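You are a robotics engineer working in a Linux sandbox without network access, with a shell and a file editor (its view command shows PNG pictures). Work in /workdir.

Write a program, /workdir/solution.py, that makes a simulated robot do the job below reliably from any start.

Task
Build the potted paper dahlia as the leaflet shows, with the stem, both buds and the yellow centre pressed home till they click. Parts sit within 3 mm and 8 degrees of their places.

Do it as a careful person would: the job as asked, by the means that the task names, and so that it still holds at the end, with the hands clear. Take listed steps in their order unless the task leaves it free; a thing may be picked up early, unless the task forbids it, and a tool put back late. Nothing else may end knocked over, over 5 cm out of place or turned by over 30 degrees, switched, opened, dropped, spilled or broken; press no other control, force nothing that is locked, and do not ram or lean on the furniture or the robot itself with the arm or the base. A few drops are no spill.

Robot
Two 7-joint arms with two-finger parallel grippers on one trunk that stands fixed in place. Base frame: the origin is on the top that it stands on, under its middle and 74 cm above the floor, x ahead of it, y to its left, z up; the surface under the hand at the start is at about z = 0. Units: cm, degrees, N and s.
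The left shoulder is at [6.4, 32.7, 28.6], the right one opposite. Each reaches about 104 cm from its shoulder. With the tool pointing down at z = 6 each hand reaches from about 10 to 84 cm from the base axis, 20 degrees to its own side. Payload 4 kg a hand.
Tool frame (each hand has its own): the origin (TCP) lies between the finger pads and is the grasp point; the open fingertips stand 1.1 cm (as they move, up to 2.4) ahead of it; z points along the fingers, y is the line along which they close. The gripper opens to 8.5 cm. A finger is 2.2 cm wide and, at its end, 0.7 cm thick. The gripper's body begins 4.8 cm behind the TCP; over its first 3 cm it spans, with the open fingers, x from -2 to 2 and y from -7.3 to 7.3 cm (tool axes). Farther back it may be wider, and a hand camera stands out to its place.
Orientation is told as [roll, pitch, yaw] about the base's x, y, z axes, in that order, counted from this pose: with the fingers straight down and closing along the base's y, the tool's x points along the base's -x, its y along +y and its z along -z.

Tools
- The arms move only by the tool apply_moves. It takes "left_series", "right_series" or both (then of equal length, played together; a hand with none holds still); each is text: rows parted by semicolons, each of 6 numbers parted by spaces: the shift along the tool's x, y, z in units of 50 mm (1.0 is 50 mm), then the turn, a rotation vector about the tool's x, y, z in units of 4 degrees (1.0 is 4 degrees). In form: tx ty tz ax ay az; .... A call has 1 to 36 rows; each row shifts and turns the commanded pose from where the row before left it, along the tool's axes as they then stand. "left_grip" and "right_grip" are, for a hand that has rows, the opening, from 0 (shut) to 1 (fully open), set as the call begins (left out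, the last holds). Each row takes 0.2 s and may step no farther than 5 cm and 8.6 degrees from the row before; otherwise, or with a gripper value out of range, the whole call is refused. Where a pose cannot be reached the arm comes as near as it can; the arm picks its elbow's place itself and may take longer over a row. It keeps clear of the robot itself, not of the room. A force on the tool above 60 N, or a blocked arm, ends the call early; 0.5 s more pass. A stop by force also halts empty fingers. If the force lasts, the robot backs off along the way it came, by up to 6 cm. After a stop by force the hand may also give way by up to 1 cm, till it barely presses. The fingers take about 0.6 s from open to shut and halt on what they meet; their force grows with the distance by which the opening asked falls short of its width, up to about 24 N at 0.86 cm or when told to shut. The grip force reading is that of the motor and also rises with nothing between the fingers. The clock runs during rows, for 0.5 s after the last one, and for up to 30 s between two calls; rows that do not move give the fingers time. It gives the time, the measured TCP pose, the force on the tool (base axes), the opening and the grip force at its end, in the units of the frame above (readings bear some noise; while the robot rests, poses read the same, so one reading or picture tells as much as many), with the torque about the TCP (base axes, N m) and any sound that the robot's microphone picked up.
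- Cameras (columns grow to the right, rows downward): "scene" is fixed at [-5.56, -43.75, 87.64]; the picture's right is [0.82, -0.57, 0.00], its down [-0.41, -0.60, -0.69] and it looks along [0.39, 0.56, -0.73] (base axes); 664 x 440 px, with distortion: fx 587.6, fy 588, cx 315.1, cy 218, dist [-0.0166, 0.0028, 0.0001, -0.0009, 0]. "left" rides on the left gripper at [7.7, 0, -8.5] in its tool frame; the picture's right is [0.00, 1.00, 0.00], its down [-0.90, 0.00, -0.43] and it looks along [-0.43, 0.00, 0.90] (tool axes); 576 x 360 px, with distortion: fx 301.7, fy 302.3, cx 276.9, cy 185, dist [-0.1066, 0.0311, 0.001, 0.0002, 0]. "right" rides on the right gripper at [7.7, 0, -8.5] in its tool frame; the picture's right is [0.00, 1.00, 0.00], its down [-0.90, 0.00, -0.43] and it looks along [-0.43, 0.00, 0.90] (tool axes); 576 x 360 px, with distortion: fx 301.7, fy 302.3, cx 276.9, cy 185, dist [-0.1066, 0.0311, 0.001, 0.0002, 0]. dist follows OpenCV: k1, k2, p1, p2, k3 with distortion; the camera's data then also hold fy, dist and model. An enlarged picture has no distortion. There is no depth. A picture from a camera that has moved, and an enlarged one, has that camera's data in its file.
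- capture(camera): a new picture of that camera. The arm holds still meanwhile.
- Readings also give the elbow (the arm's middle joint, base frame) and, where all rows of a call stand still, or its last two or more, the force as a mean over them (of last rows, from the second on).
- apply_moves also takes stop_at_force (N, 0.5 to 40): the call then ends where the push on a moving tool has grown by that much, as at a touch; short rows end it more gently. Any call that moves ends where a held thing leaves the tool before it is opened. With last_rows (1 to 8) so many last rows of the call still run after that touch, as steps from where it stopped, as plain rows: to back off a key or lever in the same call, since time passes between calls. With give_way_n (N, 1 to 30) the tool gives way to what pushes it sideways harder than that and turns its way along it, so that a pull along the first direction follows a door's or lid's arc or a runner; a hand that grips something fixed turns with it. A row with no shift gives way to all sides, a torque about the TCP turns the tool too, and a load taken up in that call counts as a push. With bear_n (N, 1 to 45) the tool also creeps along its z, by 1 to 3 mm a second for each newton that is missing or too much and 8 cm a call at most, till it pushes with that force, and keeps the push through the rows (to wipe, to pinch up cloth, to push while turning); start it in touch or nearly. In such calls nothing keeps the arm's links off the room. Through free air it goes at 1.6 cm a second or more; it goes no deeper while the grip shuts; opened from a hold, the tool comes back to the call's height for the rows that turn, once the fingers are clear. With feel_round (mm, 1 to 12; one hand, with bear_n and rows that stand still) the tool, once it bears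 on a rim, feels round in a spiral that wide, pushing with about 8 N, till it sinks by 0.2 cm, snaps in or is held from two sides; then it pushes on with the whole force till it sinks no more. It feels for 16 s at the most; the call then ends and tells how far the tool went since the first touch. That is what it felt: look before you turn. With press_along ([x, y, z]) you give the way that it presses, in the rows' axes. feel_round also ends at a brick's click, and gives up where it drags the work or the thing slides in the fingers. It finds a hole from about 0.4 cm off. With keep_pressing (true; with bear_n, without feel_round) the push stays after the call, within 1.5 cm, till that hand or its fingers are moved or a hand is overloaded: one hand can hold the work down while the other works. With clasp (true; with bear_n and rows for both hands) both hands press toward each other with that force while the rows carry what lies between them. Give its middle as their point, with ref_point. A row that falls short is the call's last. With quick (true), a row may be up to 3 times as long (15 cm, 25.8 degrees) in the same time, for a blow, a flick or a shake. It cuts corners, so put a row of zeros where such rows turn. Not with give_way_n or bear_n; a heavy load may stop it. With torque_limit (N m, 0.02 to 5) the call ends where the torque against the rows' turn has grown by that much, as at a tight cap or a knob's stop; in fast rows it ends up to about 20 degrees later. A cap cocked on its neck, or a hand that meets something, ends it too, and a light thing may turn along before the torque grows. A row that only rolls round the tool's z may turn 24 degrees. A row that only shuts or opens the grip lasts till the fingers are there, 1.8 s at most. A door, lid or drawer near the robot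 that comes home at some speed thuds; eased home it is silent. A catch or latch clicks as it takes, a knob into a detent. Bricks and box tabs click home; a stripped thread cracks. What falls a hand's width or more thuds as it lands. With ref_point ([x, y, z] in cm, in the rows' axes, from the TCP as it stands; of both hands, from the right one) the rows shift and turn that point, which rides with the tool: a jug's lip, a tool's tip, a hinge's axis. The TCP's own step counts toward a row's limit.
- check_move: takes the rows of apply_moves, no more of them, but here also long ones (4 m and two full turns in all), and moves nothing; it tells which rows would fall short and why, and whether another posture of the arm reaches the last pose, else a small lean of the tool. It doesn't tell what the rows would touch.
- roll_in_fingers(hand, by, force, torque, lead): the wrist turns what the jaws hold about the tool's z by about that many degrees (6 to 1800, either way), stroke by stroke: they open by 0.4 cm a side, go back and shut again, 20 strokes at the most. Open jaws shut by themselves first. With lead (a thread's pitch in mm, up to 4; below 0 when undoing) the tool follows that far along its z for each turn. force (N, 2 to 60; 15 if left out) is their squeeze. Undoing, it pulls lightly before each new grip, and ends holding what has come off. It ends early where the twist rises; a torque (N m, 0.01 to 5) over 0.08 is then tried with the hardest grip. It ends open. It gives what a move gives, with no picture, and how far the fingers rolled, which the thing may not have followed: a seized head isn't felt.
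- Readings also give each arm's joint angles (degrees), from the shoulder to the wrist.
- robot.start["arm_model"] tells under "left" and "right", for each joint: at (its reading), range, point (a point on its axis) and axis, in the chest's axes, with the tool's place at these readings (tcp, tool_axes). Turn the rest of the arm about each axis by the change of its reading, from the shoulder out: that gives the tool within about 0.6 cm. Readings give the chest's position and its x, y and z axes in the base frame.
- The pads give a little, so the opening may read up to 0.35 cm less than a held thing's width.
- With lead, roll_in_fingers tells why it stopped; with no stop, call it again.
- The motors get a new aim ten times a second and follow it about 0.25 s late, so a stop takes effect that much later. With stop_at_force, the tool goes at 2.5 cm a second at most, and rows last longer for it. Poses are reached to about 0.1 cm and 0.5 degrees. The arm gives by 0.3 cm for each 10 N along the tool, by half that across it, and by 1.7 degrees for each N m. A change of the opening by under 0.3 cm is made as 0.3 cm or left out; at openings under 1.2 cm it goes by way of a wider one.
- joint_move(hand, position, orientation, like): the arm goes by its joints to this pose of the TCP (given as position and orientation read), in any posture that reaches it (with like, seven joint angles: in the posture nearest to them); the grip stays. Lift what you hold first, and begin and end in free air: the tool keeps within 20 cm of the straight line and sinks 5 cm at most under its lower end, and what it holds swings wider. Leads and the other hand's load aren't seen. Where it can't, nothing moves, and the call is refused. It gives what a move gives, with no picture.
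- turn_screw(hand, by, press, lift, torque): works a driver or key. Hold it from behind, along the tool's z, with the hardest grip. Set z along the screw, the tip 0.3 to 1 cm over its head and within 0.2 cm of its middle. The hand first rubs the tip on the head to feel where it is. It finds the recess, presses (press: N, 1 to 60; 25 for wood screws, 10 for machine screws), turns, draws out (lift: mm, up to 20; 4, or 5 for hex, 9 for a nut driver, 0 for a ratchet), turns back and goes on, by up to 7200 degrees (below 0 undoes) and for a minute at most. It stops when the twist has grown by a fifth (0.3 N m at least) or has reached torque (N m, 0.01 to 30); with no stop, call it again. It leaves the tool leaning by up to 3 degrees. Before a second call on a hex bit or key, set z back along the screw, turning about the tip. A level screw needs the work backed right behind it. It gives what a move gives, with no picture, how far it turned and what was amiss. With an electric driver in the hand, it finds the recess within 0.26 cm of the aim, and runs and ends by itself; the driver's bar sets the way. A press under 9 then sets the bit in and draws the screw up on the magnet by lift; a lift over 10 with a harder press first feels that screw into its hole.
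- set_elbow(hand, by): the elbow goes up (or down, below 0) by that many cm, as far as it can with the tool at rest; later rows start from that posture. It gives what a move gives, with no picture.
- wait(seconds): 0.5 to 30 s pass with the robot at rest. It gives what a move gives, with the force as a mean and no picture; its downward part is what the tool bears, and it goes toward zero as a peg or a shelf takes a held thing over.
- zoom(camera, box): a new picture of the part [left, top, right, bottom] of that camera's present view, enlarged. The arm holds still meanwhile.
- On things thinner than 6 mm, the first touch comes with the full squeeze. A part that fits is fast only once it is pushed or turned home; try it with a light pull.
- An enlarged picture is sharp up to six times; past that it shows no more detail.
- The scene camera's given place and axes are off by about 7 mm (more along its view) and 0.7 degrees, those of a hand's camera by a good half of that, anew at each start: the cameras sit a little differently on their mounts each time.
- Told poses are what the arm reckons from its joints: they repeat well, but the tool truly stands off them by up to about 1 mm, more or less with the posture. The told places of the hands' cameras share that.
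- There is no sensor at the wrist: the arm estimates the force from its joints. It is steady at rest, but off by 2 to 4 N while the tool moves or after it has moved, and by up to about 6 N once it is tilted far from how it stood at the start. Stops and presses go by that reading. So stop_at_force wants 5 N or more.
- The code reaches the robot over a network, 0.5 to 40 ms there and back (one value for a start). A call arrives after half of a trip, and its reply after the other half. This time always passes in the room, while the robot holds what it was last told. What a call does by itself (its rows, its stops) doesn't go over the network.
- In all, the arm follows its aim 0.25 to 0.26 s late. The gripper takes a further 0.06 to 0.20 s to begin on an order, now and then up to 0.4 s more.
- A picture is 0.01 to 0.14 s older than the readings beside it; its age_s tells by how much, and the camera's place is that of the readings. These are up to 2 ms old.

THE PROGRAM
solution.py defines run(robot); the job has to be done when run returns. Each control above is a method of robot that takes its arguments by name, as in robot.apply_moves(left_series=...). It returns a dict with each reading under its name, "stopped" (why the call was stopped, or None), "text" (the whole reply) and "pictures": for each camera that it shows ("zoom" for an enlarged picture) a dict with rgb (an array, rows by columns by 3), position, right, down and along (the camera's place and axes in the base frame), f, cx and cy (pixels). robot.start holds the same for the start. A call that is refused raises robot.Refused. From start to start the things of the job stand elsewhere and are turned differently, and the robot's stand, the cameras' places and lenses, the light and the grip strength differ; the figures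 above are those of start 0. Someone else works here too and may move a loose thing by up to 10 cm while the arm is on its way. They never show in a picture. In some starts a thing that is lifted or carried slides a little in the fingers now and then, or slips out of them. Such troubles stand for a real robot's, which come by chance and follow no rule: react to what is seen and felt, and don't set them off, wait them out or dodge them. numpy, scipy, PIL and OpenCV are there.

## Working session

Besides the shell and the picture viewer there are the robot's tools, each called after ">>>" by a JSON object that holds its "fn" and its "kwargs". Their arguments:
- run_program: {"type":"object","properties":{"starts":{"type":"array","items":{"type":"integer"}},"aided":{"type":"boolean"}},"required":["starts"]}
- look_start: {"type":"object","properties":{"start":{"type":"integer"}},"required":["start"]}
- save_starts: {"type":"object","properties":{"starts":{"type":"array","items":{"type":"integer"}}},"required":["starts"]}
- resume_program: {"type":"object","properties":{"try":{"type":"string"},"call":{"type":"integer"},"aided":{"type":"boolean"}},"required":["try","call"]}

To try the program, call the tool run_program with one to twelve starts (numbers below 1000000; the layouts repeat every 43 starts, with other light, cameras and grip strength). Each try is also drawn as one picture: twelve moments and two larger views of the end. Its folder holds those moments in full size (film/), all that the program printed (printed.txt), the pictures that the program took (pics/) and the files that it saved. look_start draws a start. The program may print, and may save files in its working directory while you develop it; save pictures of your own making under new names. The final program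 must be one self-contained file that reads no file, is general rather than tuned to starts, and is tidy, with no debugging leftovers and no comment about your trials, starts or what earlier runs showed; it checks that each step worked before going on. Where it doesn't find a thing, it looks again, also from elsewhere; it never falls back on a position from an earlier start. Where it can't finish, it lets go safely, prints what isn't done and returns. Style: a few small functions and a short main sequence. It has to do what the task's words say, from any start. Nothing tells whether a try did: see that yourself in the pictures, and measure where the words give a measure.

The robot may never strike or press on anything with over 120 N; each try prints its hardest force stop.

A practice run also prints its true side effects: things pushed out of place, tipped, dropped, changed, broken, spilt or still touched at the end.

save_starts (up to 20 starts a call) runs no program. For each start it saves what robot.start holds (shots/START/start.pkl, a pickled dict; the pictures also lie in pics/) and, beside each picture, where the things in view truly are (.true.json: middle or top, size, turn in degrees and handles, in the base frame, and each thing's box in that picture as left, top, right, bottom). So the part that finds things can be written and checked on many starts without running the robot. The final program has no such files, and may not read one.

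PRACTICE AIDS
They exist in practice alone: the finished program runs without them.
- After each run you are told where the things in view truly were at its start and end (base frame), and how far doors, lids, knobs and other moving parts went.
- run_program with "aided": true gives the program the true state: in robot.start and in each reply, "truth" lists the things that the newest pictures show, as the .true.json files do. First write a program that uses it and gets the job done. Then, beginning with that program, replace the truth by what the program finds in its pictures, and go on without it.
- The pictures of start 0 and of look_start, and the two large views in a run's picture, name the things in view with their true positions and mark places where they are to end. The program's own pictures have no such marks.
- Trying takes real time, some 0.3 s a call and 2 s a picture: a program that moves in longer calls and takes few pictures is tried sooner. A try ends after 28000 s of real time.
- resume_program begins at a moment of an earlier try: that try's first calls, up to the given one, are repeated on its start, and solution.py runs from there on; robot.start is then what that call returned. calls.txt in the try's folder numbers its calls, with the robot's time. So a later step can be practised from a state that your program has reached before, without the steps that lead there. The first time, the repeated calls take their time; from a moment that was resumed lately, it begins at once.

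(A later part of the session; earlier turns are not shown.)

```bash
cd /workdir && cat src/d_edges.py src/e_find.py
```

```text
# ---------------------------------------------------------------- fitting shapes to the edges in pictures

RANDOM = np.random.default_rng(0)
OPPONENT = np.array([[0.33, 0.34, 0.33], [1.2, -1.2, 0], [0.4, 0.4, -0.8]], np.float32)  # brightness, red, yellow
TINTS = np.array([[1, -1, 0], [0, 1, -1], [0.33, 0.34, 0.33]], np.float32)  # red, yellow, brightness
Colour = namedtuple("Colour", "red yellow spread darkest", defaults=[-9])  # in logarithms, counted from the wood's


class View:
    """An enlarged picture, so one without distortion, with its camera's place and the tint of the wood in it."""

    def __init__(self, picture, eye, axes, wood):
        self.eye, self.axes, self.wood = eye, axes, wood
        self.focus, self.middle = picture["f"], np.array([picture["cx"], picture["cy"]])
        self.rgb = picture["rgb"].astype(np.float32)
        self.colours = np.log(self.rgb + 20) @ OPPONENT.T
        self.tints = np.log(cv2.GaussianBlur(self.rgb, None, 0.7) + 8) @ TINTS.T
        self.slopes = {}

    def mask(self, colour):
        red, yellow, light = np.moveaxis(self.tints - self.wood, -1, 0)
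        like = (np.hypot(red - colour.red, yellow - colour.yellow) < colour.spread) & (light > colour.darkest)
        return like.astype(np.float32)

    def pixels(self, points):
        ahead = (points - self.eye) @ self.axes
        return self.middle + self.focus * ahead[..., :2] / np.maximum(ahead[..., 2:], 0.1)

    def shows(self, pixels):
        """Whether pixels lie in the picture and clear of the open fingers."""
        across, down = np.moveaxis(pixels - self.middle, -1, 0) / self.focus
        return ((pixels > 1) & (pixels + 2 < self.rgb.shape[1::-1])).all(-1) & ((down < 0.16) | (abs(across) < 0.36))

    def sample(self, image, pixels):
        flat = np.resize(pixels.astype(np.float32), (pixels.size // 2048 + 1, 1024, 2))
        values = cv2.remap(image, flat, None, cv2.INTER_LINEAR).reshape((-1,) + image.shape[2:])
        return values[:pixels.size // 2].reshape(pixels.shape[:-1] + image.shape[2:])

    def edginess(self, points, tangents, blur):
        """From 0 to 1: how clear an edge runs through each point along its tangent."""
        if blur not in self.slopes:
            smooth = cv2.GaussianBlur(self.colours, None, blur) * (2.5 * blur / 8)
            du, dv = cv2.Sobel(smooth, -1, 1, 0), cv2.Sobel(smooth, -1, 0, 1)
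            peak = cv2.dilate(np.sqrt((du * du + dv * dv).sum(2)), np.ones((5, 5)))
            self.slopes[blur] = np.dstack([(du * du).sum(2), (du * dv).sum(2), (dv * dv).sum(2), peak])
        pixels = self.pixels(points)
        u, v = np.moveaxis(unit(self.pixels(points + 0.01 * tangents) - pixels + 1e-9), -1, 0)
        uu, uv, vv, peak = np.moveaxis(self.sample(self.slopes[blur], pixels), -1, 0)
        across = np.maximum(uu * v * v - 2 * uv * u * v + vv * u * u, 0)
        step = np.maximum(np.sqrt(across) - 0.7 * np.sqrt(np.maximum(uu + vv - across, 0)), 0)
        return step / (peak + 0.2)


def freedoms(shifts=(), turns=()):
    """The shifts and turns (vectors, each of a likely size) by which a shape may be off, as rows of six."""
    return np.array([np.r_[v, 0, 0, 0] for v in shifts] + [np.r_[0, 0, 0, v] for v in turns])


def fit(view, edges, pivot, free, rounds=18, count=400):
    """Moves a shape till it lies on the edges in a view; `edges(eye)` gives its visible points and their tangents.

    Draws trial motions round the best so far, ever closer. Returns the turn about the pivot, the shift and how well
    the edges match, from 0 to 1.
    """
    mean, spread = np.zeros(len(free)), np.eye(len(free))
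    for i in range(rounds):
        trials = np.r_[[mean], RANDOM.multivariate_normal(mean, spread, count * (1 + 3 * (i == 0)))]
        motions = trials @ free
        shifts, turns = motions[:, None, :3], Rotation.from_rotvec(motions[:, 3:], degrees=True).as_matrix()
        points, tangents = edges(pivot + (view.eye - pivot - shifts[0, 0]) @ turns[0])
        points, tangents = pivot + shifts + (points - pivot) @ turns.swapaxes(1, 2), tangents @ turns.swapaxes(1, 2)
        scatter = np.median(view.pixels(points[:40]).std(0).max(-1)) if points.size else 1
        blur = min((1.2, 2, 3, 4.5), key=lambda b: abs(b - scatter / 3))
        match = view.edginess(points, tangents, blur).sum(1) / max(points.shape[1], 30)
        best = trials[np.argsort(0.004 * (trials ** 2).sum(1) - match)[:count // 16]]
        spread = 0.75 * np.atleast_2d(np.cov(best.T)) + 0.25 * spread
        mean = best.mean(0)
    return turns[0], shifts[0, 0], match[0]


def straight_edges(lines, count=12):
    """Points and tangents along lines given by their ends."""
    starts, ends = np.moveaxis(np.array(lines, float), 1, 0)
    points = np.linspace(starts, ends, count)
    return points.reshape(-1, 3), np.broadcast_to(unit(ends - starts), points.shape).reshape(-1, 3)


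# A round shape: its profile as (height, radius), the stretches of height whose flanks are smooth, and its sharp rims.
Shape = namedtuple("Shape", "profile flanks rims")


def hub(top):
    return Shape([(0, 0.9), (top - 0.11, 0.9)], [], [(0.25, 0.9), (top, 0.85), (top, 0.425), (top - 0.1, 0.325)])


def dowel(seat):
    """What stands out of the stack of hubs, with the heights counted from the table."""
    return Shape([(0, 0.85), (seat - 0.01, 0.85), (seat, 0.3), (DOWEL_TOP - 0.2, 0.3), (DOWEL_TOP, 0.15)],
                 [(seat, DOWEL_TOP)], [(seat, 0.85), (DOWEL_TOP - 0.2, 0.3), (DOWEL_TOP, 0.15)])


def socket(bore):
    return Shape([(0, 0), (1, 0)], [], [(POT.length, bore + 0.32), (POT.length - 0.1, bore)])


SOCKETS = {STEM: socket(0.41), BUD: socket(0.315)}
SHAPES = {
    STEM: Shape([(0, 0.2), (0.25, 0.39), (2.09, 0.39), (2.1, 0.68), (2.5, 0.68), (2.9, 0.48), (8.2, 0.48), (8.9, 0.9),
                 (9.09, 0.9), (9.1, 0.3), (15.8, 0.3)], [(0, 2), (2.9, 8.2)],
                [(0, 0.2), (0.25, 0.39), (2.1, 0.68), (9.09, 0.9), (9.1, 0.3)]),
    BUD: Shape([(0, 0.12), (0.25, 0.3), (1.79, 0.3), (1.8, 0.55), (2, 0.55), (2.4, 0.35), (3.45, 0.35), (4.15, 0.7),
                (4.6, 0.95), (5.6, 1.2), (6.3, 0.5)], [(0, 1.8), (1.8, 4.15)],
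               [(0, 0.12), (0.25, 0.3), (1.8, 0.55), (4.15, 0.7)]),
    CENTRE: Shape([(0, 0.9), (1.4, 0.9), (2.2, 1.1), (2.55, 0.7), (2.8, 0.1)], [(0, 1.4), (1.4, 2.8)],
                  [(0, 0.9), (2.2, 1.1)]),
    LEAF: hub(1.3), LARGE: hub(1.4), MEDIUM: hub(1.4), SMALL: hub(1.4)}


def round_edges(shape, pose, eye):
    """Points and tangents of the edges that a round shape shows to an eye."""
    heights, radii = np.array(shape.profile).T
    away = pose.foot - eye
    depth = away @ pose.axis
    back = unit(away - depth * pose.axis)
    frame = np.array([back, np.cross(pose.axis, back), pose.axis])
    points, tangents = [np.zeros((0, 3))], [np.zeros((0, 3))]
    for low, high in shape.flanks:
        s = np.linspace(low + 0.03, high - 0.03, int(4 + 9 * (high - low) ** 0.6))
        r = np.interp(s, heights, radii)
        slope = (np.interp(s + 0.02, heights, radii) - r) / 0.02
        cos = (slope * (depth + s) - r) / (away @ back)
        for sin in np.sqrt(np.maximum(1 - cos ** 2, 0)) * [[1], [-1]]:
            points.append(np.c_[r * cos, r * sin, s][abs(cos) < 1])
            tangents.append(np.c_[slope * cos, slope * sin, 1 + 0 * s][abs(cos) < 1])
    for s, r in shape.rims:
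        a = np.linspace(0, 2 * np.pi, int(20 + 30 * r ** 0.5), endpoint=False)
        points.append(np.c_[r * np.cos(a), r * np.sin(a), s + 0 * a])
        tangents.append(np.c_[-np.sin(a), np.cos(a), 0 * a])
    points, tangents = np.concatenate(points), np.concatenate(tangents)
    sight = points + np.geomspace(0.12, 14, 30)[:, None, None] * unit(-frame @ away - points)
    hidden = np.hypot(sight[..., 0], sight[..., 1]) < np.interp(sight[..., 2], heights, radii, 0, 0) - 0.015
    return pose.foot + points[~hidden.any(0)] @ frame, tangents[~hidden.any(0)] @ frame


def fit_round(view, shape, pose, pivot, free):
    """The pose of a round shape that matches the view best, and how well."""
    turned, shift, match = fit(view, lambda eye: round_edges(shape, pose, eye), pivot, free)
    return Pose(pivot + shift + turned @ (pose.foot - pivot), turned @ pose.axis), match


def level_circles(middles, radius, count=24):
    spokes = turn(UP, np.linspace(0, 360, count, endpoint=False)) @ X
    return np.concatenate([m + radius * spokes for m in middles]), np.tile(np.cross(UP, spokes), (len(middles), 1))


def fit_level(view, parts, pivot, slack, yaws):
    """Fits level edges, given round a pivot, starting from each of the yaws; gives the pivot, the turn and the match."""
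    fits = []
    for first in turn(UP, yaws):
        points, tangents = (np.concatenate(part) @ first.T for part in zip(*parts))
        free = freedoms([slack * X, slack * Y], [min(30 * slack, 12) * UP])
        turned, shift, match = fit(view, lambda eye: (pivot + points, tangents), pivot, free)
        fits.append((pivot + shift, turned @ first, match))
    return max(fits, key=lambda found: found[2])


def fit_pot(view, middle, slack, yaws):
    """The pot's middle on the table, the direction of its row of sockets, and how well they match the view."""
    sides = np.outer([-1, 1], SOCKET_PITCH * X)
    parts = level_circles(sides, 0.32), level_circles(sides, 0.63), level_circles([0 * X], 0.73), level_circles([0 * X], 5.15, 40)
    top, turned, match = fit_level(view, parts, middle + POT.length * UP, slack, yaws)
    return top * (1, 1, 0), turned @ X, match


def fit_block(view, middle):
    """The direction of the drilled block, from the outline of its top and its spare holes."""
    corners = np.array([(9.2, 2.2, 0), (-9.2, 2.2, 0), (-9.2, -2.2, 0), (9.2, -2.2, 0)])
    parts = straight_edges(np.stack([corners, np.roll(corners, 1, 0)], 1)), level_circles([7 * X, -7 * X], 0.36, 12)
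    return fit_level(view, parts, middle * (1, 1, 0) + 2.8 * UP, 0.3, np.arange(0, 180, 20))[1] @ X


def fit_camera(view):
    """The true place and axes of a hand's camera, from its view of the open finger pads; all in the tool's axes."""
    pad = np.array([[(-1.1, 0.03, -0.6), (-1.1, 0.03, -3.5)], [(1.1, 0.175, -0.6), (1.1, 0.175, -3.5)],
                    [(1.1, 0.69, -0.6), (1.1, 0.69, -3.5)], [(1.1, 0.2, -3.75), (1.1, 0.65, -3.75)],
                    [(-0.5, 0, -0.02), (0.5, 0, -0.02)], [(1, 0.15, -0.14), (1, 0.65, -0.14)],
                    [(-0.9, 0, -3.75), (0.9, 0, -3.75)]]) + (0, 4.26, 1.1)
    edges = straight_edges(np.r_[pad, pad * (1, -1, 1)])
    free = freedoms(np.diag([0.3, 0.3, 0.55]), 0.4 * np.eye(3))
    turned, shift, _ = max((fit(view, lambda eye: edges, np.zeros(3), free, 24) for _ in range(4)), key=lambda f: f[2])
    return turned.T @ (view.eye - shift), turned.T @ view.axes


# ---------------------------------------------------------------- finding things by their colours

WOOD, PAPER, CLAY = Colour(0, 0, 0.24), Colour(-0.19, -0.32, 0.15, -0.3), Colour(0.22, -0.04, 0.14)
RED, ORANGE, PINK = Colour(1.15, -0.6, 0.5), Colour(0.6, 0.55, 0.4), Colour(0.32, -0.39, 0.24)
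YELLOW, GREEN = Colour(0.03, 1.2, 0.55), Colour(-0.58, 0.35, 0.45)
LEAFY, MOSS = Colour(-0.7, 0.58, 0.22), Colour(-0.34, 0.13, 0.14)

# A mark is a colour, the stretch of a part's axis and the level radii round that where it shows, and its least share.
MARKS = {
    POT: [(MOSS, (7.4, 7.4), (2, 4.9), 1), (CLAY, (7.5, 7.5), (5.4, 5.4), 0.8), (WOOD, (3, 3), (8, 9), 0.5)],
    LEAF: [(LEAFY, (0.7, 0.7), (1.5, 5), 1), (MOSS, (1.3, 1.3), (0.5, 0.7), 0.3), (WOOD, (0, 0), (8.5, 9), 0.5)],
    LARGE: [(RED, (1.2, 1.2), (1.5, 6), 1), (GREEN, (1.4, 1.4), (0.4, 0.7), 0.6), (WOOD, (1, 1), (8, 9), 0.5)],
    MEDIUM: [(ORANGE, (1.4, 1.4), (1.5, 4.5), 1), (GREEN, (1.4, 1.4), (0.4, 0.7), 0.6), (WOOD, (1, 1), (6, 7), 0.5)],
    SMALL: [(PINK, (1.5, 2.4), (1.4, 2.2), 1), (WOOD, (1.6, 1.6), (3.2, 3.6), 0.7)],
    BUD: [(ORANGE, (5.3, 5.3), (0.2, 0.8), 1), (WOOD, (0, 4), (2, 2.5), 0.6), (GREEN, (2.2, 4), (0, 0.1), 1)],
    CENTRE: [(YELLOW, (1.4, 1.4), (0.3, 0.9), 1), (WOOD, (1.4, 1.4), (2.1, 2.5), 0.7)],
    STEM: [(GREEN, (2.4, 9), (0, 0.2), 1), (WOOD, (12.5, 15.5), (0, 0), 0.8), (WOOD, (-3, 0), (0, 0), 0.4),
           (WOOD, (2, 9), (1.7, 1.7), 0.8), (WOOD, (4, 7), (3, 4), 0.8)]}
# How parts rest on the table, if not upright on it: the height of the foot and the tilt of the axis.
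RESTS = {STEM: [(0.7, 0), (0.6, 88)], BUD: [(0.2, 79)], CENTRE: [(0.9, 84), (0, 0)]}
TABLE = np.stack(np.meshgrid(np.arange(-24, 76, 0.4), np.arange(-72, 72, 0.4), 0), -1).reshape(-1, 3)
SPIRAL = turn(UP, 137.5 * np.arange(24)) @ X


def placements(views, marks, places, yaws):
    """The scores, places and yaws at which the colours in the views agree with marks (colour, points, least share)."""
    places, yaws = np.repeat(places, len(yaws), 0), np.tile(yaws, len(places))
    scores = np.ones(len(places))
    for colour, points, least in marks:
        points = places[:, None] + points @ turn(UP, yaws).swapaxes(1, 2)
        hits = seen = 0
        for view in views:
            pixels = view.pixels(points)
            shown = view.shows(pixels)
            hits, seen = hits + (view.sample(view.mask(colour), pixels) * shown).mean(1), seen + shown.mean(1)
        share = hits / np.maximum(seen, 0.6)
        scores = scores * np.minimum(share / least, 1 + share / 20)
        scores, places, yaws = (values[scores > 0.4] for values in (scores, places, yaws))
    return scores, places, yaws


def marks_round(kind, axis):
    """A part's marks as points round its foot."""
    return [(colour, np.outer(np.linspace(*along, 24), axis) + np.linspace(*radii, 24)[:, None] * SPIRAL, least)
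            for colour, along, radii, least in MARKS[kind]]


def sightings(view, kind):
    """The rough pose of each thing in a view that has the colours of this kind of part, the likeliest first."""
    found = []
    for height, tilt in RESTS.get(kind, [(0, 0)]):
        axis = turn(Y, tilt) @ UP
        key = np.mean(MARKS[kind][0][1]) * axis
        marks = [(colour, points - key, least) for colour, points, least in marks_round(kind, axis)]
        core = marks[0][1][::8] * (0 if kind is STEM and tilt else 1)
        places = placements([view], [(marks[0][0], core, 1)], TABLE + (height + key[2]) * UP, [0])[1]
        places = placements([view], marks[:2], places, [0])[1] if kind is BUD else places
        scores, places, yaws = placements([view], marks, places, np.arange(0, 360, 10 if tilt else 360))
        while scores.any():
            best = scores.argmax()
            near = np.linalg.norm(places - places[best], axis=1) < 2.5
            middle, turned = places[near & (scores > 0.9 * scores[best])].mean(0), turn(UP, yaws[best])
            found.append((scores[best], Pose(middle - turned @ key, turned @ axis)))
            scores[near] = 0
    return [pose for score, pose in sorted(found, key=lambda sighting: -sighting[0])]


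def fit_tipped_cup(view, middle):
    """The pose of the small ring on its side that is outlined like the pink patch in a view, and how well it matches."""
    spokes = turn(UP, np.arange(0, 360, 15)) @ X
    cup = np.concatenate([h * UP + r * spokes for h, r in ((0.35, 1.2), (1.75, 2.32), (2.85, 2.5), (3, 2.4))])
    patch = np.argwhere(cv2.morphologyEx(view.mask(PINK), cv2.MORPH_OPEN, np.ones((5, 5))))[:, ::-1]
    extents, scale = (patch @ spokes.T[:2]).max(0, initial=-1e3), (middle - view.eye) @ view.axes[:, 2] / view.focus

    def misfit(guess):
        points = (*guess[:2], 0.66) + cup @ (turn(UP, guess[2]) @ turn(Y, 47.5)).T
        return ((view.pixels(points) @ spokes.T[:2]).max(0) - extents) * scale

    best = min((least_squares(misfit, (*middle[:2], yaw)) for yaw in range(0, 360, 45)), key=lambda found: found.cost)
    return Pose(np.r_[best.x[:2], 0.66], turn(UP, best.x[2]) @ turn(Y, 47.5) @ UP), 0.55 - 3 * best.fun.std()


def find_leaflet(views):
    """The leaflet as posts, if it stands ahead of the robot; it is known by where its white sheet meets the wood."""
    edge, face = np.outer(np.linspace(-20.5, 20.5, 24), Y), np.array([0.45, 0, 0.89])
    ends = np.outer(np.tile([-1, 1], 6), Y)
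    rim = placements(views, [(PAPER, 0 * SPIRAL[:1], 1), (WOOD, 1.5 * SPIRAL[:12], 0.6)], TABLE[TABLE[:, 0] > 20], [0])[1]
    marks = [(WOOD, edge - 0.8 * X, 0.9), (PAPER, edge + 0.7 * face, 0.9), (PAPER, edge + 9 * face, 0.5),
             (WOOD, 22.5 * ends + 1.5 * X, 0.8), (PAPER, 20.2 * ends + np.outer(np.linspace(1, 6, 12), face), 0.8)]
    scores, places, yaws = placements(views, marks, rim, np.arange(-50, 51, 2))
    best = scores >= 0.97 * scores.max(initial=0)
    return leaflet_posts(places[best].mean(0), turn(UP, yaws[best].mean()) @ X) if scores.any() else []
```

```bash
cd /workdir && cat src/c_hand.py src/f_bench.py; cat dbg.py; cat x5.py x6.py
```

```text
# ---------------------------------------------------------------- a hand and its camera

TOOL_DOWN = np.diag([-1.0, 1.0, -1.0])
FULL_GAP = 8.5
STILL = np.zeros((1, 6))
PICTURE, LENS_MIDDLE, LENS_FOCUS = np.array([576, 360]), np.array([277, 185]), 302


class Hand:
    """One arm. It keeps the pose that it was last told, since rows count from there."""

    def __init__(self, robot, side):
        self.robot, self.side, self.name = robot, side, "left" if side > 0 else "right"
        self.reply, self.parked = robot.start, False
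        self.aim = self.pose()
        self.mount, self.wood = CAMERA, None
        self.load, self.clicked = None, False

    def read(self, what):
        return np.array(self.reply[f"{self.name}_{what}"])

    def pose(self):
        told = Rotation.from_euler("xyz", self.read("orientation"), degrees=True)
        return self.read("position"), told.as_matrix() @ TOOL_DOWN

    def note(self, reply):
        """Takes in the reply to a move; false if the move was stopped."""
        self.reply, self.parked = reply, False
        self.clicked |= "snap" in reply.get("heard", "")
        if reply["stopped"]:
            self.aim = self.pose()
            if "left the tool" in reply["stopped"] and self.load:
                kind, self.load = self.load.kind, None
                raise Trouble(f"the {kind.name} slipped out of the fingers")
        return not reply["stopped"]

    def play(self, rows, gap=None, **how):
        if gap is not None:
            how[f"{self.name}_grip"] = gap / FULL_GAP
        how[f"{self.name}_series"] = "; ".join(" ".join(f"{v:.5f}" for v in row) for row in rows)
        return self.note(self.robot.apply_moves(**how))

    def follow(self, path, axes, step, **how):
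        """Goes straight through the places of a path while turning to `axes`; false if it was stopped."""
        position, turned = self.aim
        rows = []
        for place in np.atleast_2d(path):
            spin = Rotation.from_matrix(turned.T @ axes).as_rotvec(degrees=True)
            count = int(max(np.linalg.norm(place - position) / step, np.linalg.norm(spin) / 6)) + 1
            for i in range(count):
                now = turned @ Rotation.from_rotvec(spin * i / count, degrees=True).as_matrix()
                rows.append(np.r_[now.T @ (place - position) / 5, spin / 4] / count)
            position, turned = place, axes
        self.aim = position, axes
        return all(self.play(rows[i:i + 36], **how) for i in range(0, len(rows), 36))

    def move(self, path, axes=None, step=3.5, **how):
        """Follows a path through free air."""
        done = self.follow(path, self.aim[1] if axes is None else axes, step, **how)
        position, axes = self.pose()
        if not done or np.linalg.norm(position - self.aim[0]) > 0.6 or min(np.diag(axes.T @ self.aim[1])) < 0.999:
            self.aim = position, axes
            raise Trouble(f"the {self.name} arm did not get where it was to go")

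    def touch(self, goal, step=0.15):
        """Goes slowly to a place unless it meets something first; gives how far short of it it stands."""
        self.follow(goal, self.aim[1], step, stop_at_force=6)
        return np.linalg.norm(self.read("position") - goal)

    def press(self, force, rows=10, **how):
        """Bears straight down and then eases off."""
        down = (self.aim[1].T @ -UP).tolist()
        self.play(STILL.repeat(rows, 0), bear_n=force, press_along=down, **how)
        self.play(STILL.repeat(6, 0), bear_n=1, press_along=down)
        self.aim = self.pose()

    def grip(self, gap):
        self.play(STILL, gap)
        return self.read("finger_gap")

    def squeeze(self, width):
        """Shuts the fingers on a resting thing of about this width, firmly but no harder than paper bears."""
        for asked in width - np.arange(0.32, 1.2, 0.13):
            self.grip(width + 0.3)  # the opening can't be changed in small steps
            self.grip(asked)
            self.reply = self.robot.wait(seconds=0.5)
            if self.read("finger_force") > 11:
                break
        return self.read("finger_gap")

    def rise(self):
        """Goes up to cruising height, or nearly."""
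        position, axes = self.aim
        if position[2] < CRUISE - 11:
            self.follow(ways_down(self.side, position[None], axes[None], UP, CRUISE)[0, 3::-1], axes, 3.5)
        elif position[2] < CRUISE - 1:
            self.follow(np.r_[position[:2], CRUISE], axes, 3.5)
        if np.linalg.norm(self.read("position") - self.aim[0]) > 0.6:
            self.aim = self.pose()
        if self.aim[0][2] < CRUISE - 8:
            raise Trouble(f"the {self.name} arm can't rise")

    def travel(self, position, axes, joints=None, splits=3):
        """Goes by the joints to a pose at cruising height; in stages if the whole way is refused."""
        if joints is None:
            postures = arm_postures(self.side, position, axes, SWIVELS)[0]
            margin = np.minimum(postures - JOINT_LOW, JOINT_HIGH - postures).min(-1)
            joints = postures[(np.minimum(margin, 20) - np.abs(SWIVELS) / 10).argmax()]
        told = Rotation.from_matrix(axes @ TOOL_DOWN).as_euler("xyz", degrees=True)
        try:
            reply = self.robot.joint_move(hand=self.name, position=position.tolist(), orientation=told.tolist(),
                                          like=joints.tolist())
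        except self.robot.Refused as refusal:
            if not splits:
                raise Trouble(f"the {self.name} arm is stuck: {refusal}")
            stages = (self.read("joint angles") + joints) / 2 + np.outer(np.arange(-30, 31, 3), np.eye(7)[1])
            stage = min(stages, key=lambda stage: abs(tool_at(self.side, stage)[0][2] - CRUISE - 4))
            self.travel(*tool_at(self.side, stage), stage, splits - 1)
            return self.travel(position, axes, joints, splits - 1)
        self.aim = position, axes
        if not self.note(reply):
            raise Trouble(f"the {self.name} arm was stopped on its way")

    def approach(self, visit, gap=None):
        """Goes to 10 cm from the end of a visit."""
        self.rise()
        self.travel(visit.path[0], visit.axes, visit.joints)
        self.move(visit.path[1:4], gap=gap)

    def park(self):
        if not self.parked:
            self.rise()
            self.travel(PARK * (1, self.side, 1), turn(UP, 90 * self.side) @ TOOL_DOWN)
            self.parked = True

    def zoom(self, box):
        return self.robot.zoom(camera=self.name, box=[int(v) for v in box])["pictures"]["zoom"]

    def look(self, points=None, margin=0):
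        """A view of all that the camera sees, or an enlarged one of some points and a margin round them."""
        position, axes = self.pose()
        eye, frame = position + axes @ self.mount[0], axes @ self.mount[1]
        middle = half = PICTURE / 2
        if points is not None:
            ahead = (np.atleast_2d(points) - eye) @ frame
            slopes = ahead[:, :2] / ahead[:, 2:]
            pixels = LENS_MIDDLE + LENS_FOCUS * slopes / (1 + 0.1 * (slopes ** 2).sum(1, keepdims=True))
            reach = np.ptp(pixels, axis=0) / 2 + LENS_FOCUS * margin / ahead[:, 2].mean()
            half = half * np.clip((reach / half).max(), 1 / 6, 1)
            middle = np.clip((pixels.min(0) + pixels.max(0)) / 2, half, PICTURE - half)
        return View(self.zoom(np.r_[middle - half, middle + half]), eye, frame, self.wood)

    def calibrate(self):
        """Above the table, with open fingers: learns how the camera sits on the hand and how it shows the wood."""
        self.mount = fit_camera(View(self.zoom((80, 130, 480, 360)), *CAMERA, None))
        view = self.look()
        pixels = view.pixels(TABLE[(abs(TABLE[:, 0] - 32) < 20) & (abs(TABLE[:, 1]) < 55)])
        self.wood = np.median(view.sample(view.tints, pixels[view.shows(pixels)]), 0)


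# ---------------------------------------------------------------- keeping track of the table

# Places to look from: the hand's side, x, y towards that side, and the way its camera faces. The first four see it all.
LOOKOUTS = [(side, x, y, yaw) for group in ([(34, 8, 90), (34, 40, 90)], [(34, 36, -90), (40, 16, 180), (22, 20, 0)],
                                            [(42, 50, 180), (22, 50, 0), (48, 12, 90), (20, 22, 90)])
            for side in (1, -1) for x, y, yaw in group]
GOOD_MATCH = 0.28
SPINS = {CENTRE: range(0, 360, 40), STEM: (0, 180)}  # their colours don't tell which way these lie


@dataclass(eq=False)
class Part:
    kind: Kind
    pose: Pose


def outline(kind, pose):
    """Two points between which a part's fitted edges lie."""
    return pose.at([1.3, 1.3] if kind in RINGS else [0, min(kind.length, 11)])


def measure(hand, kind, guess, slack, spins=(0,), rise=0.04):
    """The pose of a part that rests within about `slack` of a guess, from an enlarged picture; and how well it fits."""
    ends = outline(kind, guess)
    view, middle = hand.look(ends, 1.4 + 2 * slack), ends.mean(0)
    free = freedoms([slack * X, slack * Y, rise * UP], [30 * slack * UP])
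    guesses = [Pose(middle + spin @ (guess.foot - middle), spin @ guess.axis) for spin in turn(UP, spins)]
    return max((fit_round(view, SHAPES[kind], pose, middle, free) for pose in guesses), key=lambda found: found[1])


class Bench:
    """The two hands, and what is known of the things on the table."""

    def __init__(self, robot):
        self.hands = {side: Hand(robot, side) for side in (1, -1)}
        self.done = 0               # so many parts are built in
        self.loose = []             # the other parts, as far as they have been seen
        self.pot = self.row = None  # the pot's middle, and the direction of its row of sockets
        self.pot_seen = False       # since stock was last taken
        self.sockets = {1, -1}      # the side sockets that are free
        self.leaflet, self.block = [], []
        self.tried = Counter()      # how often each hand has tried each grasp for the part in turn

    def seats(self, kind):
        return [Pose(self.pot + SOCKET_PITCH * n * self.row + kind.seat * UP, UP)
                for n in (self.sockets if kind is BUD else [0])]

    def posts(self, done, without=None):
        """The obstacles as they stand once so many parts are built in."""
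        posts = self.leaflet + self.block
        for part in self.loose:
            if part is not without and part.kind in ORDER[done:]:
                posts += part_posts(part.kind, part.pose)
        if self.pot is not None:
            posts += part_posts(POT, Pose(self.pot, UP))
            for kind in set(ORDER[:done]):
                places = [n for n in (1, -1) if done > 2 or n not in self.sockets] if kind is BUD else [0]
                for n in places:
                    posts += part_posts(kind, Pose(self.pot + SOCKET_PITCH * n * self.row + kind.seat * UP, UP))
        return posts

    def posts_at_seat(self, kind, done, without=None):
        """The same, less the flower for the parts that go on top of it."""
        return [post for post in self.posts(done, without) if kind in (STEM, BUD) or post[3] < 5]

    def lacks(self, kind):
        if kind is POT:
            return not self.pot_seen
        known = self.loose + [hand.load for hand in self.hands.values() if hand.load]
        return sum(part.kind is kind for part in known) < ORDER[self.done:].count(kind)

    def use(self, side):
        """A hand at cruising height, with the other one out of its way."""
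        self.hands[-side].park()
        self.hands[side].rise()
        return self.hands[side]

    def scan(self, hand):
        """Looks, from where a hand is, for all that is missing."""
        view = hand.look()
        for kind in MARKS:
            for guess in sightings(view, kind) if self.lacks(kind) else ():
                room = clearance(guess.at(np.array([1.0])), 0, ROBOT_POSTS + self.posts(self.done))[0]
                if self.lacks(kind) and (room > 0.3 or kind in (POT, STEM)):
                    self.examine(hand, view, kind, guess)
        return view

    def examine(self, hand, view, kind, guess):
        """Takes note of a thing if a closer look bears out that it is of this kind."""
        if kind is POT:
            middle, row, match = fit_pot(hand.look(guess.at(POT.length), 7), guess.foot, 0.4, np.arange(0, 180, 20))
            self.pot_seen = match > GOOD_MATCH
            if self.pot_seen and (self.pot is None or np.linalg.norm(middle - self.pot) > 1):
                self.pot, self.row = middle, row if self.row is None or row @ self.row > 0 else -row
            return
        pose, match = measure(hand, kind, guess, 0.5, SPINS.get(kind, [0]) if guess.lies() else [0])
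        if kind is SMALL and match < 0.35:
            pose, match = fit_tipped_cup(hand.look(guess.at(1.6), 3.4), guess.at(1.6))
        if match > GOOD_MATCH:
            self.loose.append(Part(kind, pose))
            if kind is STEM and not pose.lies():
                self.block = block_posts(pose.foot, fit_block(view, pose.foot))

    def look_from(self, side, x, y, yaw):
        hand = self.use(side)
        hand.travel(np.array([x, y * side, 42.0]), turn(UP, yaw * side) @ TOOL_DOWN)
        if hand.read("finger_gap") < FULL_GAP - 0.2:
            hand.grip(FULL_GAP)
        if hand.wood is None:
            hand.calibrate()
        return self.scan(hand)

    def survey(self):
        """Takes stock of the whole table."""
        for hand in sorted(self.hands.values(), key=lambda hand: -hand.side * hand.aim[0][1]):
            hand.park()
        self.loose, self.pot_seen = [], False
        views = [self.look_from(*lookout) for lookout in LOOKOUTS[:4]]
        self.leaflet = find_leaflet(views) or self.leaflet

    def find(self, kind):
        """Looks from one place after another till no thing of this kind is missing."""
        for side, *lookout in LOOKOUTS:
            if self.lacks(kind) and not self.hands[side].load:
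                self.look_from(side, *lookout)
        if self.lacks(kind):
            raise Trouble(f"the {kind.name} is nowhere to be seen")




# ================= development logging =================
import pickle as _pk, functools as _ft, time as _tm, traceback as _tb
_S=dict(n=0,truth={},ctx=[],t=0,calls=0,views=[])
_NAMES={'dahlia stem':STEM,'dahlia bud':BUD,'leaf ring':LEAF,'large petal ring':LARGE,'medium petal ring':MEDIUM,'small petal ring':SMALL,'dahlia centre':CENTRE,'plaster-filled pot':POT}
def _log(*a):
    with open('log.txt','a') as f: print(f"[{_S['calls']:3d} {_S['t']:4.0f}]",*a,file=f)
def angle(a,b): return np.degrees(np.arccos(np.clip(a@b,-1,1)))
def _r(v,n=2): return '('+' '.join(f'{x:.{n}f}' for x in np.atleast_1d(v))+')'
class _Spy:
    def __init__(s,r): s._r=r; s.start=r.start; s.Refused=r.Refused
    def __getattr__(s,name):
        def f(**k):
            try: d=getattr(s._r,name)(**k)
            except s._r.Refused as e: _S['calls']+=1; _log('REFUSED',name,str(e)[:60],*([k['hand'],_r(k['position'],0),_r(k['like'],0)] if 'like' in k else [])); raise
            _S['calls']+=1; _S['t']=d.get('time_s',_S['t'])
            if 'pictures' in d and d['pictures']: _S['truth']=d.get('truth') or []
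            h='left' if any(x.startswith('left') for x in k) or k.get('hand')=='left' else 'right'
            if name not in('zoom','wait') and (d['stopped'] or d.get('heard') or 'bear_n' in k and k['bear_n']>1 ):
                _log('   ',h,{a:b for a,b in k.items() if a in('bear_n','feel_round','stop_at_force')},_r(d[h+'_position']),'F',_r(d[h+'_wrist_force'],0),'gap',d[h+'_finger_gap'],'heard',d.get('heard'),'|',str(d['stopped']).replace('the force on the tool changed by as much as was asked','FORCE').split(';')[0][:90],*[f'{a}={b}' for a,b in d.items() if 'felt' in a or 'feel' in a])
            return d
        return f
_look=Hand.look
def _look2(self,points=None,margin=0):
    v=_look(self,points,margin); _S['n']+=1; v.n=_S['n']; v.truth=_S['truth']; v.tool=self.pose()
    _pk.dump(dict(rgb=v.rgb.astype(np.uint8),f=v.focus,cx=v.middle[0],cy=v.middle[1],eye=v.eye,axes=v.axes,wood=v.wood,truth=v.truth,pose=v.tool,hand=self.name,ctx=list(_S['ctx']),load=self.load and (self.load.kind.name,*self.load.held)),open(f'v{v.n:03d}.pkl','wb'))
    return v
Hand.look=_look2
def _true(name,near):
    T=[t for t in _S['truth'] if _NAMES.get(t['name']) is name]
    return min(T,key=lambda t:np.linalg.norm(t['centre']-near)) if T else None
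_fr=fit_round
def fit_round(view,shape,pose,pivot,free):
    p,q=_fr(view,shape,pose,pivot,free)
    with open('fits.pkl','ab') as f: _pk.dump(dict(views=[view.n],shape=tuple(shape),guess=tuple(pose),pivot=pivot,free=free,pose=tuple(p),match=q,ctx=list(_S['ctx'])),f)
    if _S.get('fit',(0,))[0]!=view.n or q>_S['fit'][2]: _S['fit']=(view.n,p,q)
    return p,q
_fc=fit_camera
def fit_camera(v):
    r=_fc(v); _S['n']+=1
    _pk.dump(dict(rgb=v.rgb.astype(np.uint8),f=v.focus,cx=v.middle[0],cy=v.middle[1],eye=v.eye,axes=v.axes,wood=None,ctx=['cal'],mount=r),open(f"v{_S['n']:03d}.pkl",'wb')); return r
_sq=Hand.squeeze
def _sq2(s,w):
    g=_sq(s,w); _log('   squeezed gap',g,'force',s.read('finger_force')); return g
Hand.squeeze=_sq2
def _cmp(kind,p):
    c=p.at(kind.length/2); t=_true(kind,c)
    return f"mid {_r(c)} tilt {angle(p.axis,UP):.0f} az {np.degrees(np.arctan2(-p.axis[1],-p.axis[0])):.0f}"+(f" ERR {_r(c-t['centre'])} tilt {t['tilt']} yaw {t['yaw']}" if t else '')
def _wrap(name,after=None,before=None):
    f=globals()[name]
    def g(*a,**k):
        _S['ctx'].append(name)
        try:
            if before: before(*a,**k)
            r=f(*a,**k)
            if after: after(r,*a,**k)
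            return r
        except Trouble as e:
            if not getattr(e,'seen',0): _log('TROUBLE',name,e); e.seen=1
            if name=='build_in': _pk.dump(dict(done=a[0].done,loose=[(p.kind.name,*p.pose) for p in a[0].loose],pot=a[0].pot,row=a[0].row,sockets=a[0].sockets,leaflet=a[0].leaflet,block=a[0].block),open(f"bench{_S['calls']}.pkl",'wb'))
            raise
        finally: _S['ctx'].pop()
    globals()[name]=g
_wrap('measure',lambda r,h,k,g,s,*a,**kw:_log(f"measure v{_S['n']}",h.name,k.name,s,f'q {r[1]:.2f}',_cmp(k,r[0])))
def _cg(r,h):
    k,held=h.load.kind,h.load.held; P,A=h.pose(); c=P+A@held.at(k.length/2); t=_true(k,c)
    _log(f"grip v{_S['n']}",k.name,f"q {_S['fit'][2]:.2f}",'F',h.read('finger_force'),'gap',h.read('finger_gap'),'at',_r(held.at(h.load.grasp.grip.hold)),'lean',_r([np.degrees(np.arctan2(-held.axis[0],-held.axis[2])),np.degrees(np.arcsin(held.axis[1]))],1),f"tilt {angle(A@held.axis,UP):.0f}",*(['TRUE',_r((t['centre']-P)@A),'tilt',t['tilt'],'err',_r((c-t['centre'])@A)] if t else []))
_wrap('check_grip',_cg)
def _ss(r,b,h,seat,mouth):
    t=_true(POT,seat.foot) if h.load.kind is STEM else _true(STEM,seat.foot) if h.load.kind is not BUD else None
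    _log(f"seat v{_S['n']}",f"q {_S['fit'][2]:.2f}",_r(r.foot),'moved',_r(r.foot-seat.foot),'ERR '+_r((r.foot-t['centre'])[:2])+f" tilt {t['tilt']}" if t else '')
_wrap('sight_seat',_ss)
_wrap('take',before=lambda b,p,g:_log('TAKE',p.kind.name,g.visit.side,f'cost {g.cost:.1f} width {g.grip.width} lean {np.degrees(np.arctan2(-g.held.axis[0],-g.held.axis[2])):.0f}',_r(g.visit.path[-1],1)))
_wrap('carry',lambda r,*a,**k:_log(f'carried cost {r[1].cost:.1f}',_r(r[1].path[-1],1)))
_wrap('enter',lambda r,*a:_log('entered',_r(a[1].read('position')+a[1].pose()[1]@a[1].load.held.foot-r.foot)))
_wrap('fit_pot',lambda r,*a:_log(f"pot v{_S['n']}",_r(r[0]),_r(r[1]),f'q {r[2]:.2f}'))
_wrap('put_down',before=lambda b,h,s,v:_log('PUT DOWN',h.load.kind.name,_r(s.foot,1)))
_wrap('finish_in_place',lambda r,*a:_log('IN PLACE',r))
for _n in ('build_in','clear_hands','make_room'): _wrap(_n)
_run=run
def run(robot):
    t0=_tm.time()
    try: _run(_Spy(robot))
    except Exception: _log(_tb.format_exc()); raise
    finally: _log('END real',round(_tm.time()-t0),'cpu',round(_tm.process_time()),'pictures',_S['n'])
ORDER=(STEM,SMALL,BUD,BUD,LEAF,LARGE,MEDIUM,CENTRE); SMALL.seat=14.5
_left={STEM:1,SMALL:3}; _rng=None
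_take=take
def take(bench,part,grasp):
    kind=part.kind
    if kind is SMALL and part.pose.axis[2]<.9: _left[SMALL]=0
    hand=_take(bench,part,grasp)
    if _left.get(kind):
        _left[kind]-=1
        p=grasp.visit.path; h=_rng.uniform(5,25); way=unit(p[4]-p[5])
        hand.move([*p[1:4],p[5]+way*h] if h<10 else [p[1],p[3]+(p[0]-p[3])*min(1,(h-10)/max(p[0][2]-p[3][2],1))])
        z=hand.read('position')[2]; hand.load=None
        d=turn(UP,_rng.uniform(0,360))@X*_rng.choice([0,1,3])+4*UP
        hand.follow(hand.aim[0]+d,hand.aim[1],1.5,gap=hand.read('finger_gap')+.6); hand.aim=hand.pose()
        _log('EXP dropped',kind.name,f'from {z:.0f}')
        raise Trouble('dropped on purpose')
    return hand
def _run(robot):
    global _rng
    _rng=np.random.default_rng(int(abs(robot.start['right_position'][0]*100+robot.start['left_position'][0]*1000)))
    bench=Bench(robot)
    for kind in ORDER[:2]:
        ok=persist(bench,kind); _log('EXP RESULT',kind.name,ok)
        if not ok: break
    clear_hands(bench)
    for hand in bench.hands.values(): hand.park()
_left={STEM:1}; _rng=None; _in=[]
_take=take
def take(bench,part,grasp):
    kind=part.kind
    hand=_take(bench,part,grasp)
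    if _left.get(kind):
        _left[kind]-=1
        p=grasp.visit.path; h=_rng.uniform(8,20)
        hand.move([p[1],p[3]+(h-10)*UP+turn(UP,_rng.uniform(0,360))@X*4]); hand.move(hand.aim[0],turn(X,_rng.uniform(-12,12))@hand.aim[1])
        z=hand.read('position')[2]; hand.load=None
        d=turn(UP,_rng.uniform(0,360))@X*_rng.choice([3,5])+4*UP
        hand.follow(hand.aim[0]+d,hand.aim[1],1.5,gap=hand.read('finger_gap')+.6); hand.aim=hand.pose()
        _log('EXP dropped',kind.name,f'from {z:.0f}')
        raise Trouble('dropped on purpose')
    return hand
_enter=enter
def enter(bench,hand,seat):
    kind=hand.load.kind
    if kind in _in:
        _in.remove(kind)
        if kind is STEM:
            pr=Hand.press
            def no(self,f,*a,**k):
                if f==30: raise Trouble('x')
                return pr(self,f,*a,**k)
            Hand.press=no
            try: _enter(bench,hand,seat)
            except Trouble: pass
            Hand.press=pr
        else: _enter(bench,hand,seat)
        hand.load=None; hand.grip(hand.read('finger_gap')+.6); hand.move(hand.aim[0]+4*UP,step=1.5)
        _log('EXP left in place',kind.name); raise Trouble('left on purpose')
    return _enter(bench,hand,seat)
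def _run(robot):
    global _rng
    _rng=np.random.default_rng(int(abs(robot.start['right_position'][0]*100+robot.start['left_position'][0]*1000)))
    _in.extend([(STEM,BUD,LEAF,LARGE,MEDIUM,SMALL,CENTRE)[i] for i in _rng.choice(7,3,replace=False)]); _log('EXP in place',[k.name for k in _in])
    bench=Bench(robot)
    for kind in ORDER:
        ok=persist(bench,kind); _log('EXP RESULT',kind.name,ok)
        if not ok or not _in: break
    clear_hands(bench)
    for hand in bench.hands.values(): hand.park()
```

```bash
cd /workdir && ls; ls runs 2>/dev/null | head -3; for d in $(find . -name printed.txt | sort | grep -E "0(2[4-9]|3[0-8])_"); do if grep -q . $d; then echo "$d: $(grep -v '^$' $d | cut -c1-70 | sort | uniq -c | tr -s ' ' | tr '\n' ';' | cut -c1-260)"; fi; done
```

```text
clean.py
data.py
dbg.py
e1.py
e2.py
e3.py
e4.py
e5.py
e6.py
e7.py
ed.py
ex.py
last.sh
lib0.py
lv.py
mk.sh
mont.py
o.txt
o1.txt
o2.txt
pics
pr.sh
runs
shots
slides.py
sm_views.pkl
sm_zoom.pkl
solution.py
sq.sh
src
src_027
src_028
src_038
start0
t1.py
t10.py
t11.py
t12.py
t13.py
t14.py
t15.py
t16.py
t17.py
t18.py
t19.py
t2.py
t20.py
t21.py
t22.py
t3.py
t4.py
t5.py
t6.py
t7.py
t8.py
t9.py
t_cal.py
t_col.py
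t_find.py
t_lf.py
t_near.py
t_near2.py
t_near3.py
t_off.py
t_plan.py
t_plan2.py
t_room.py
t_shape.py
t_sock.py
t_st.py
t_sv.py
tool_layouts.py
tr.py
tv.py
x1.py
x2.py
x3.py
x4.py
x5.py
x6.py
002_start1
005_start0
006_start0
./runs/024_start1/printed.txt:  1 0 gap 2.12 2.12 force 30.4 30.9 None None; 1 1.0 gap 2.16 2.16 force 29.5 29.6 None None; 1 1.4 gap 2.2 2.2 force 28.2 28.7 crack None; 1 1.6 gap 2.24 2.24 force 26.6 26.2 None None; 1 1.8 gap 2.36 2.36 force 18.2 18.9 None None; 1 1.9 gap 2.4 2.4 force 17.
./runs/025_start1/printed.txt:  1 0 gap 4.08 4.08 force 30.7 30.3 None None; 1 1.0 gap 4.08 4.08 force 30.3 30.8 None None; 1 1.4 gap 4.08 4.08 force 31.4 30.6 None None; 1 1.6 gap 4.08 4.08 force 30.7 31.0 None None; 1 1.8 gap 4.08 4.08 force 30.9 30.7 None None; 1 1.9 gap 4.08 4.08 force 
./runs/026_start0/printed.txt:  1 ~~~~^^^^^^^^^^^^^; 1 build_in(bench, ORDER[bench.done]); 1 got = runpy.run_path("solution.py")["run"](Robot()); 1 hand.move(position + (depth + 3) * UP, axes); 1 hand.rise(); 1 left = enter(bench, hand, seat); 3 r=f(*a,**k); 2 raise Trouble(f"the {self.name
./runs/026_start1/printed.txt:  1 not built in: bud, bud, leaf ring, large ring, medium ring, small ring; 3 the bud is no longer where it was; 1 the bud is nowhere to be seen; 2 the bud slipped out of the fingers;
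./runs/026_start10/printed.txt:  1 not built in: bud, bud, leaf ring, large ring, medium ring, small ring; 4 the bud is nowhere to be seen; 2 the bud slipped out of the fingers;
./runs/026_start11/printed.txt:  1 not built in: bud, leaf ring, large ring, medium ring, small ring, cen; 2 the bud is no longer where it was; 3 the bud is nowhere to be seen; 1 the bud slipped out of the fingers;
./runs/026_start2/printed.txt:  1 not built in: bud, bud, leaf ring, large ring, medium ring, small ring; 3 the bud is nowhere to be seen; 3 the bud slipped out of the fingers;
./runs/026_start3/printed.txt:  1 not built in: bud, bud, leaf ring, large ring, medium ring, small ring; 5 the bud is nowhere to be seen; 1 the bud slipped out of the fingers;
./runs/026_start4/printed.txt:  5 no hand can bring the bud to its place; 1 not built in: bud, bud, leaf ring, large ring, medium ring, small ring; 1 the bud slipped out of the fingers;
./runs/026_start5/printed.txt:  1 not built in: bud, bud, leaf ring, large ring, medium ring, small ring; 5 the bud is nowhere to be seen; 1 the bud slipped out of the fingers;
./runs/026_start6/printed.txt:  1 not built in: bud, leaf ring, large ring, medium ring, small ring, cen; 1 the bud is no longer where it was; 4 the bud is nowhere to be seen; 1 the bud slipped out of the fingers;
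./runs/026_start7/printed.txt:  1 NOT HOME stem; 1 not built in: bud, bud, leaf ring, large ring, medium ring, small ring; 5 the bud is nowhere to be seen; 1 the bud slipped out of the fingers;
./runs/026_start8/printed.txt:  1 NOT HOME stem; 1 not built in: bud, bud, leaf ring, large ring, medium ring, small ring; 5 the bud is nowhere to be seen; 1 the bud slipped out of the fingers;
./runs/026_start9/printed.txt:  1 not built in: bud, bud, leaf ring, large ring, medium ring, small ring; 5 the bud is nowhere to be seen; 1 the bud slipped out of the fingers;
./runs/027_start3/printed.txt:  3 the centre is no longer where it was;
./runs/027_start4/printed.txt:  6 no hand can bring the bud to its place; 1 not built in: bud, leaf ring, large ring, medium ring, small ring, cen;
./runs/027_start5/printed.txt:  1 not built in: bud, leaf ring, large ring, medium ring, small ring, cen; 1 the bud does not click home; 5 the bud is nowhere to be seen;
./runs/028_start0/printed.txt:  1 not built in: medium ring, small ring, centre; 1 the fingers missed the medium ring; 2 the medium ring is no longer where it was; 2 the medium ring slipped out of the fingers; 1 the right arm did not get where it was to go;
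./runs/028_start10/printed.txt:  1 not built in: bud, leaf ring, large ring, medium ring, small ring, cen; 2 the left arm found no way: it found no way there; nothing moved; 4 the right arm found no way: it found no way there; nothing moved;
./runs/028_start11/printed.txt:  2 something is in the way of the fingers at the medium ring; 1 the fingers missed the medium ring; 1 the medium ring slipped out of the fingers;
./runs/028_start20/printed.txt:  1 the fingers missed the medium ring;
./runs/028_start36/printed.txt:  1 no hand can bring the bud to its place; 1 not built in: bud, leaf ring, large ring, medium ring, small ring, cen; 4 the bud is nowhere to be seen; 1 the bud slipped out of the fingers;
./runs/028_start37/printed.txt:  1 the fingers missed the centre;
./runs/028_start9/printed.txt:  1 not built in: leaf ring, large ring, medium ring, small ring, centre; 1 the leaf ring can't be brought to its place as it is held; 1 the leaf ring is no longer where it was; 4 the leaf ring slipped out of the fingers;
./runs/029_start0/printed.txt:  1 ~~~~^^^^^^^^^^^^^; 1 got = runpy.run_path("solution.py")["run"](Robot()); 1 hand.move(position+4*UP,axes); hand.touch(position+.8*UP,step=.5);; 1 raise Trouble(f"the {self.name} arm did not get where it was to go; 1 try: _run(_Spy(robot)); 1 ~~~~~~~~~^^^^^^
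./runs/030_start0/printed.txt:  1 the medium ring slipped out of the fingers;
./runs/030_start10/printed.txt:  1 not built in: bud, leaf ring, large ring, medium ring, small ring, cen; 1 the bud slipped out of the fingers; 2 the pot is no longer where it was; 3 the right arm found no way: it found no way there; nothing moved;
./runs/030_start55/printed.txt:  1 the leaf ring is no longer where it was;
./runs/030_start57/printed.txt:  1 not built in: bud, leaf ring, large ring, medium ring, small ring, cen; 1 the bud does not click home; 3 the bud is nowhere to be seen; 2 the pot is no longer where it was;
./runs/030_start60/printed.txt:  1 not built in: bud, leaf ring, large ring, medium ring, small ring, cen; 1 the bud does not click home; 3 the bud is nowhere to be seen; 2 the pot is no longer where it was;
./runs/031_start100/printed.txt:  1 the large ring does not go in;
./runs/031_start65/printed.txt:  1 not built in: medium ring, small ring, centre; 1 the leaf ring is no longer where it was; 1 the left arm did not get where it was to go; 3 the medium ring does not lie in the fingers as it should; 3 the medium ring slipped out of the fingers;
./runs/031_start73/printed.txt:  1 the leaf ring is no longer where it was; 1 the right arm found no way: it found no way there; nothing moved;
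./runs/031_start75/printed.txt:  2 the right arm found no way: it found no way there; nothing moved;
./runs/031_start76/printed.txt:  1 the leaf ring is no longer where it was;
./runs/031_start83/printed.txt:  1 the large ring slipped out of the fingers;
./runs/031_start85/printed.txt:  1 the fingers missed the leaf ring; 1 the medium ring slipped out of the fingers;
./runs/031_start96/printed.txt:  1 the large ring is no longer where it was;
./runs/036_start0/printed.txt:  4 like=joints.tolist()); 2 ~~~~~~~~~~~^^^^^^^^^^^^^^^^^^^^^^^^^^^^^^^^^^^^; 4 ~~~~~~~~~~~~^^; 4 ~~~~~~~~~~~~~~~~~~^^^^^; 1 ~~~~^^^^^^^^^^^^^; 1 got = runpy.run_path("solution.py")["run"](Robot()); 1 h.travel(np.array([44,22,24.]), turn(Y,-75)@turn(UP,180)@TOO
./runs/038_start66/printed.txt:  1 the large ring does not go in;
./runs/038_start68/printed.txt:  1 the fingers missed the leaf ring;
./runs/038_start69/printed.txt:  1 the centre slipped out of the fingers;
./runs/038_start82/printed.txt:  1 the small ring is no longer where it was;
```

```bash
cd /workdir && awk 'length>120 {print FILENAME": "FNR": "length}' src/*.py; cat ed.py; cat tr.py; cat sq.sh
```

```text
src/b_plan.py: 93: 122
src/d_edges.py: 157: 121
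src/d_edges.py: 170: 130
src/e_find.py: 69: 121
src/e_find.py: 87: 122
src/g_steps.py: 224: 121
def sub(f,a,b,n=1):
    f='src/'+f if not f.startswith(('dbg','t_')) else f
    s=open(f).read(); assert s.count(a)>=1,(f,a); open(f,'w').write(s.replace(a,b) if n==0 else s.replace(a,b,n))
def between(f,a,b,new):
    f='src/'+f if not f.startswith(('dbg','t_')) else f
    s=open(f).read(); i=s.index(a); j=s.index(b,i) if b else len(s); open(f,'w').write(s[:i]+new+s[j:])
import sys,re
# context before each trouble
run=sys.argv[1]; n=int(sys.argv[2]) if len(sys.argv)>2 else 6; mx=int(sys.argv[3]) if len(sys.argv)>3 else 99
L=[l.rstrip() for l in open(f'runs/{run}/log.txt')]
L=[l for l in L if not re.search(r'measure v\d+ \w+ [a-z ]+ 0\.5 ',l)]
keep=set(); k=0
for i,l in enumerate(L):
    if 'TROUBLE' in l and k<mx:
        k+=1; j=i
        while j>0 and 'TAKE' not in L[j] and i-j<n: j-=1
        keep|=set(range(j,i+1))
for i in sorted(keep):
    l=L[i].replace("stopped in row","row").replace(" heard None","").replace("'stop_at_force': 6","touch").replace(" hand)",")"); print(re.sub(r' +',' ',l)[:190])
#!/bin/bash
# compact log: sq.sh run from-pattern to-pattern
sed -n "/$2/,/${3:-END}/p" runs/$1/log.txt | grep -Ev "measure v[0-9]+ \w+ [a-z ]+ 0\.5 |pot v" | sed -e "s/stopped in row/row/; s/ heard None//; s/'stop_at_force': 6/touch/; s/ hand)/)/; s/  */ /g; s/| row [0-9]* ([a-z]*): FORCE//" | cut -c1-170
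```

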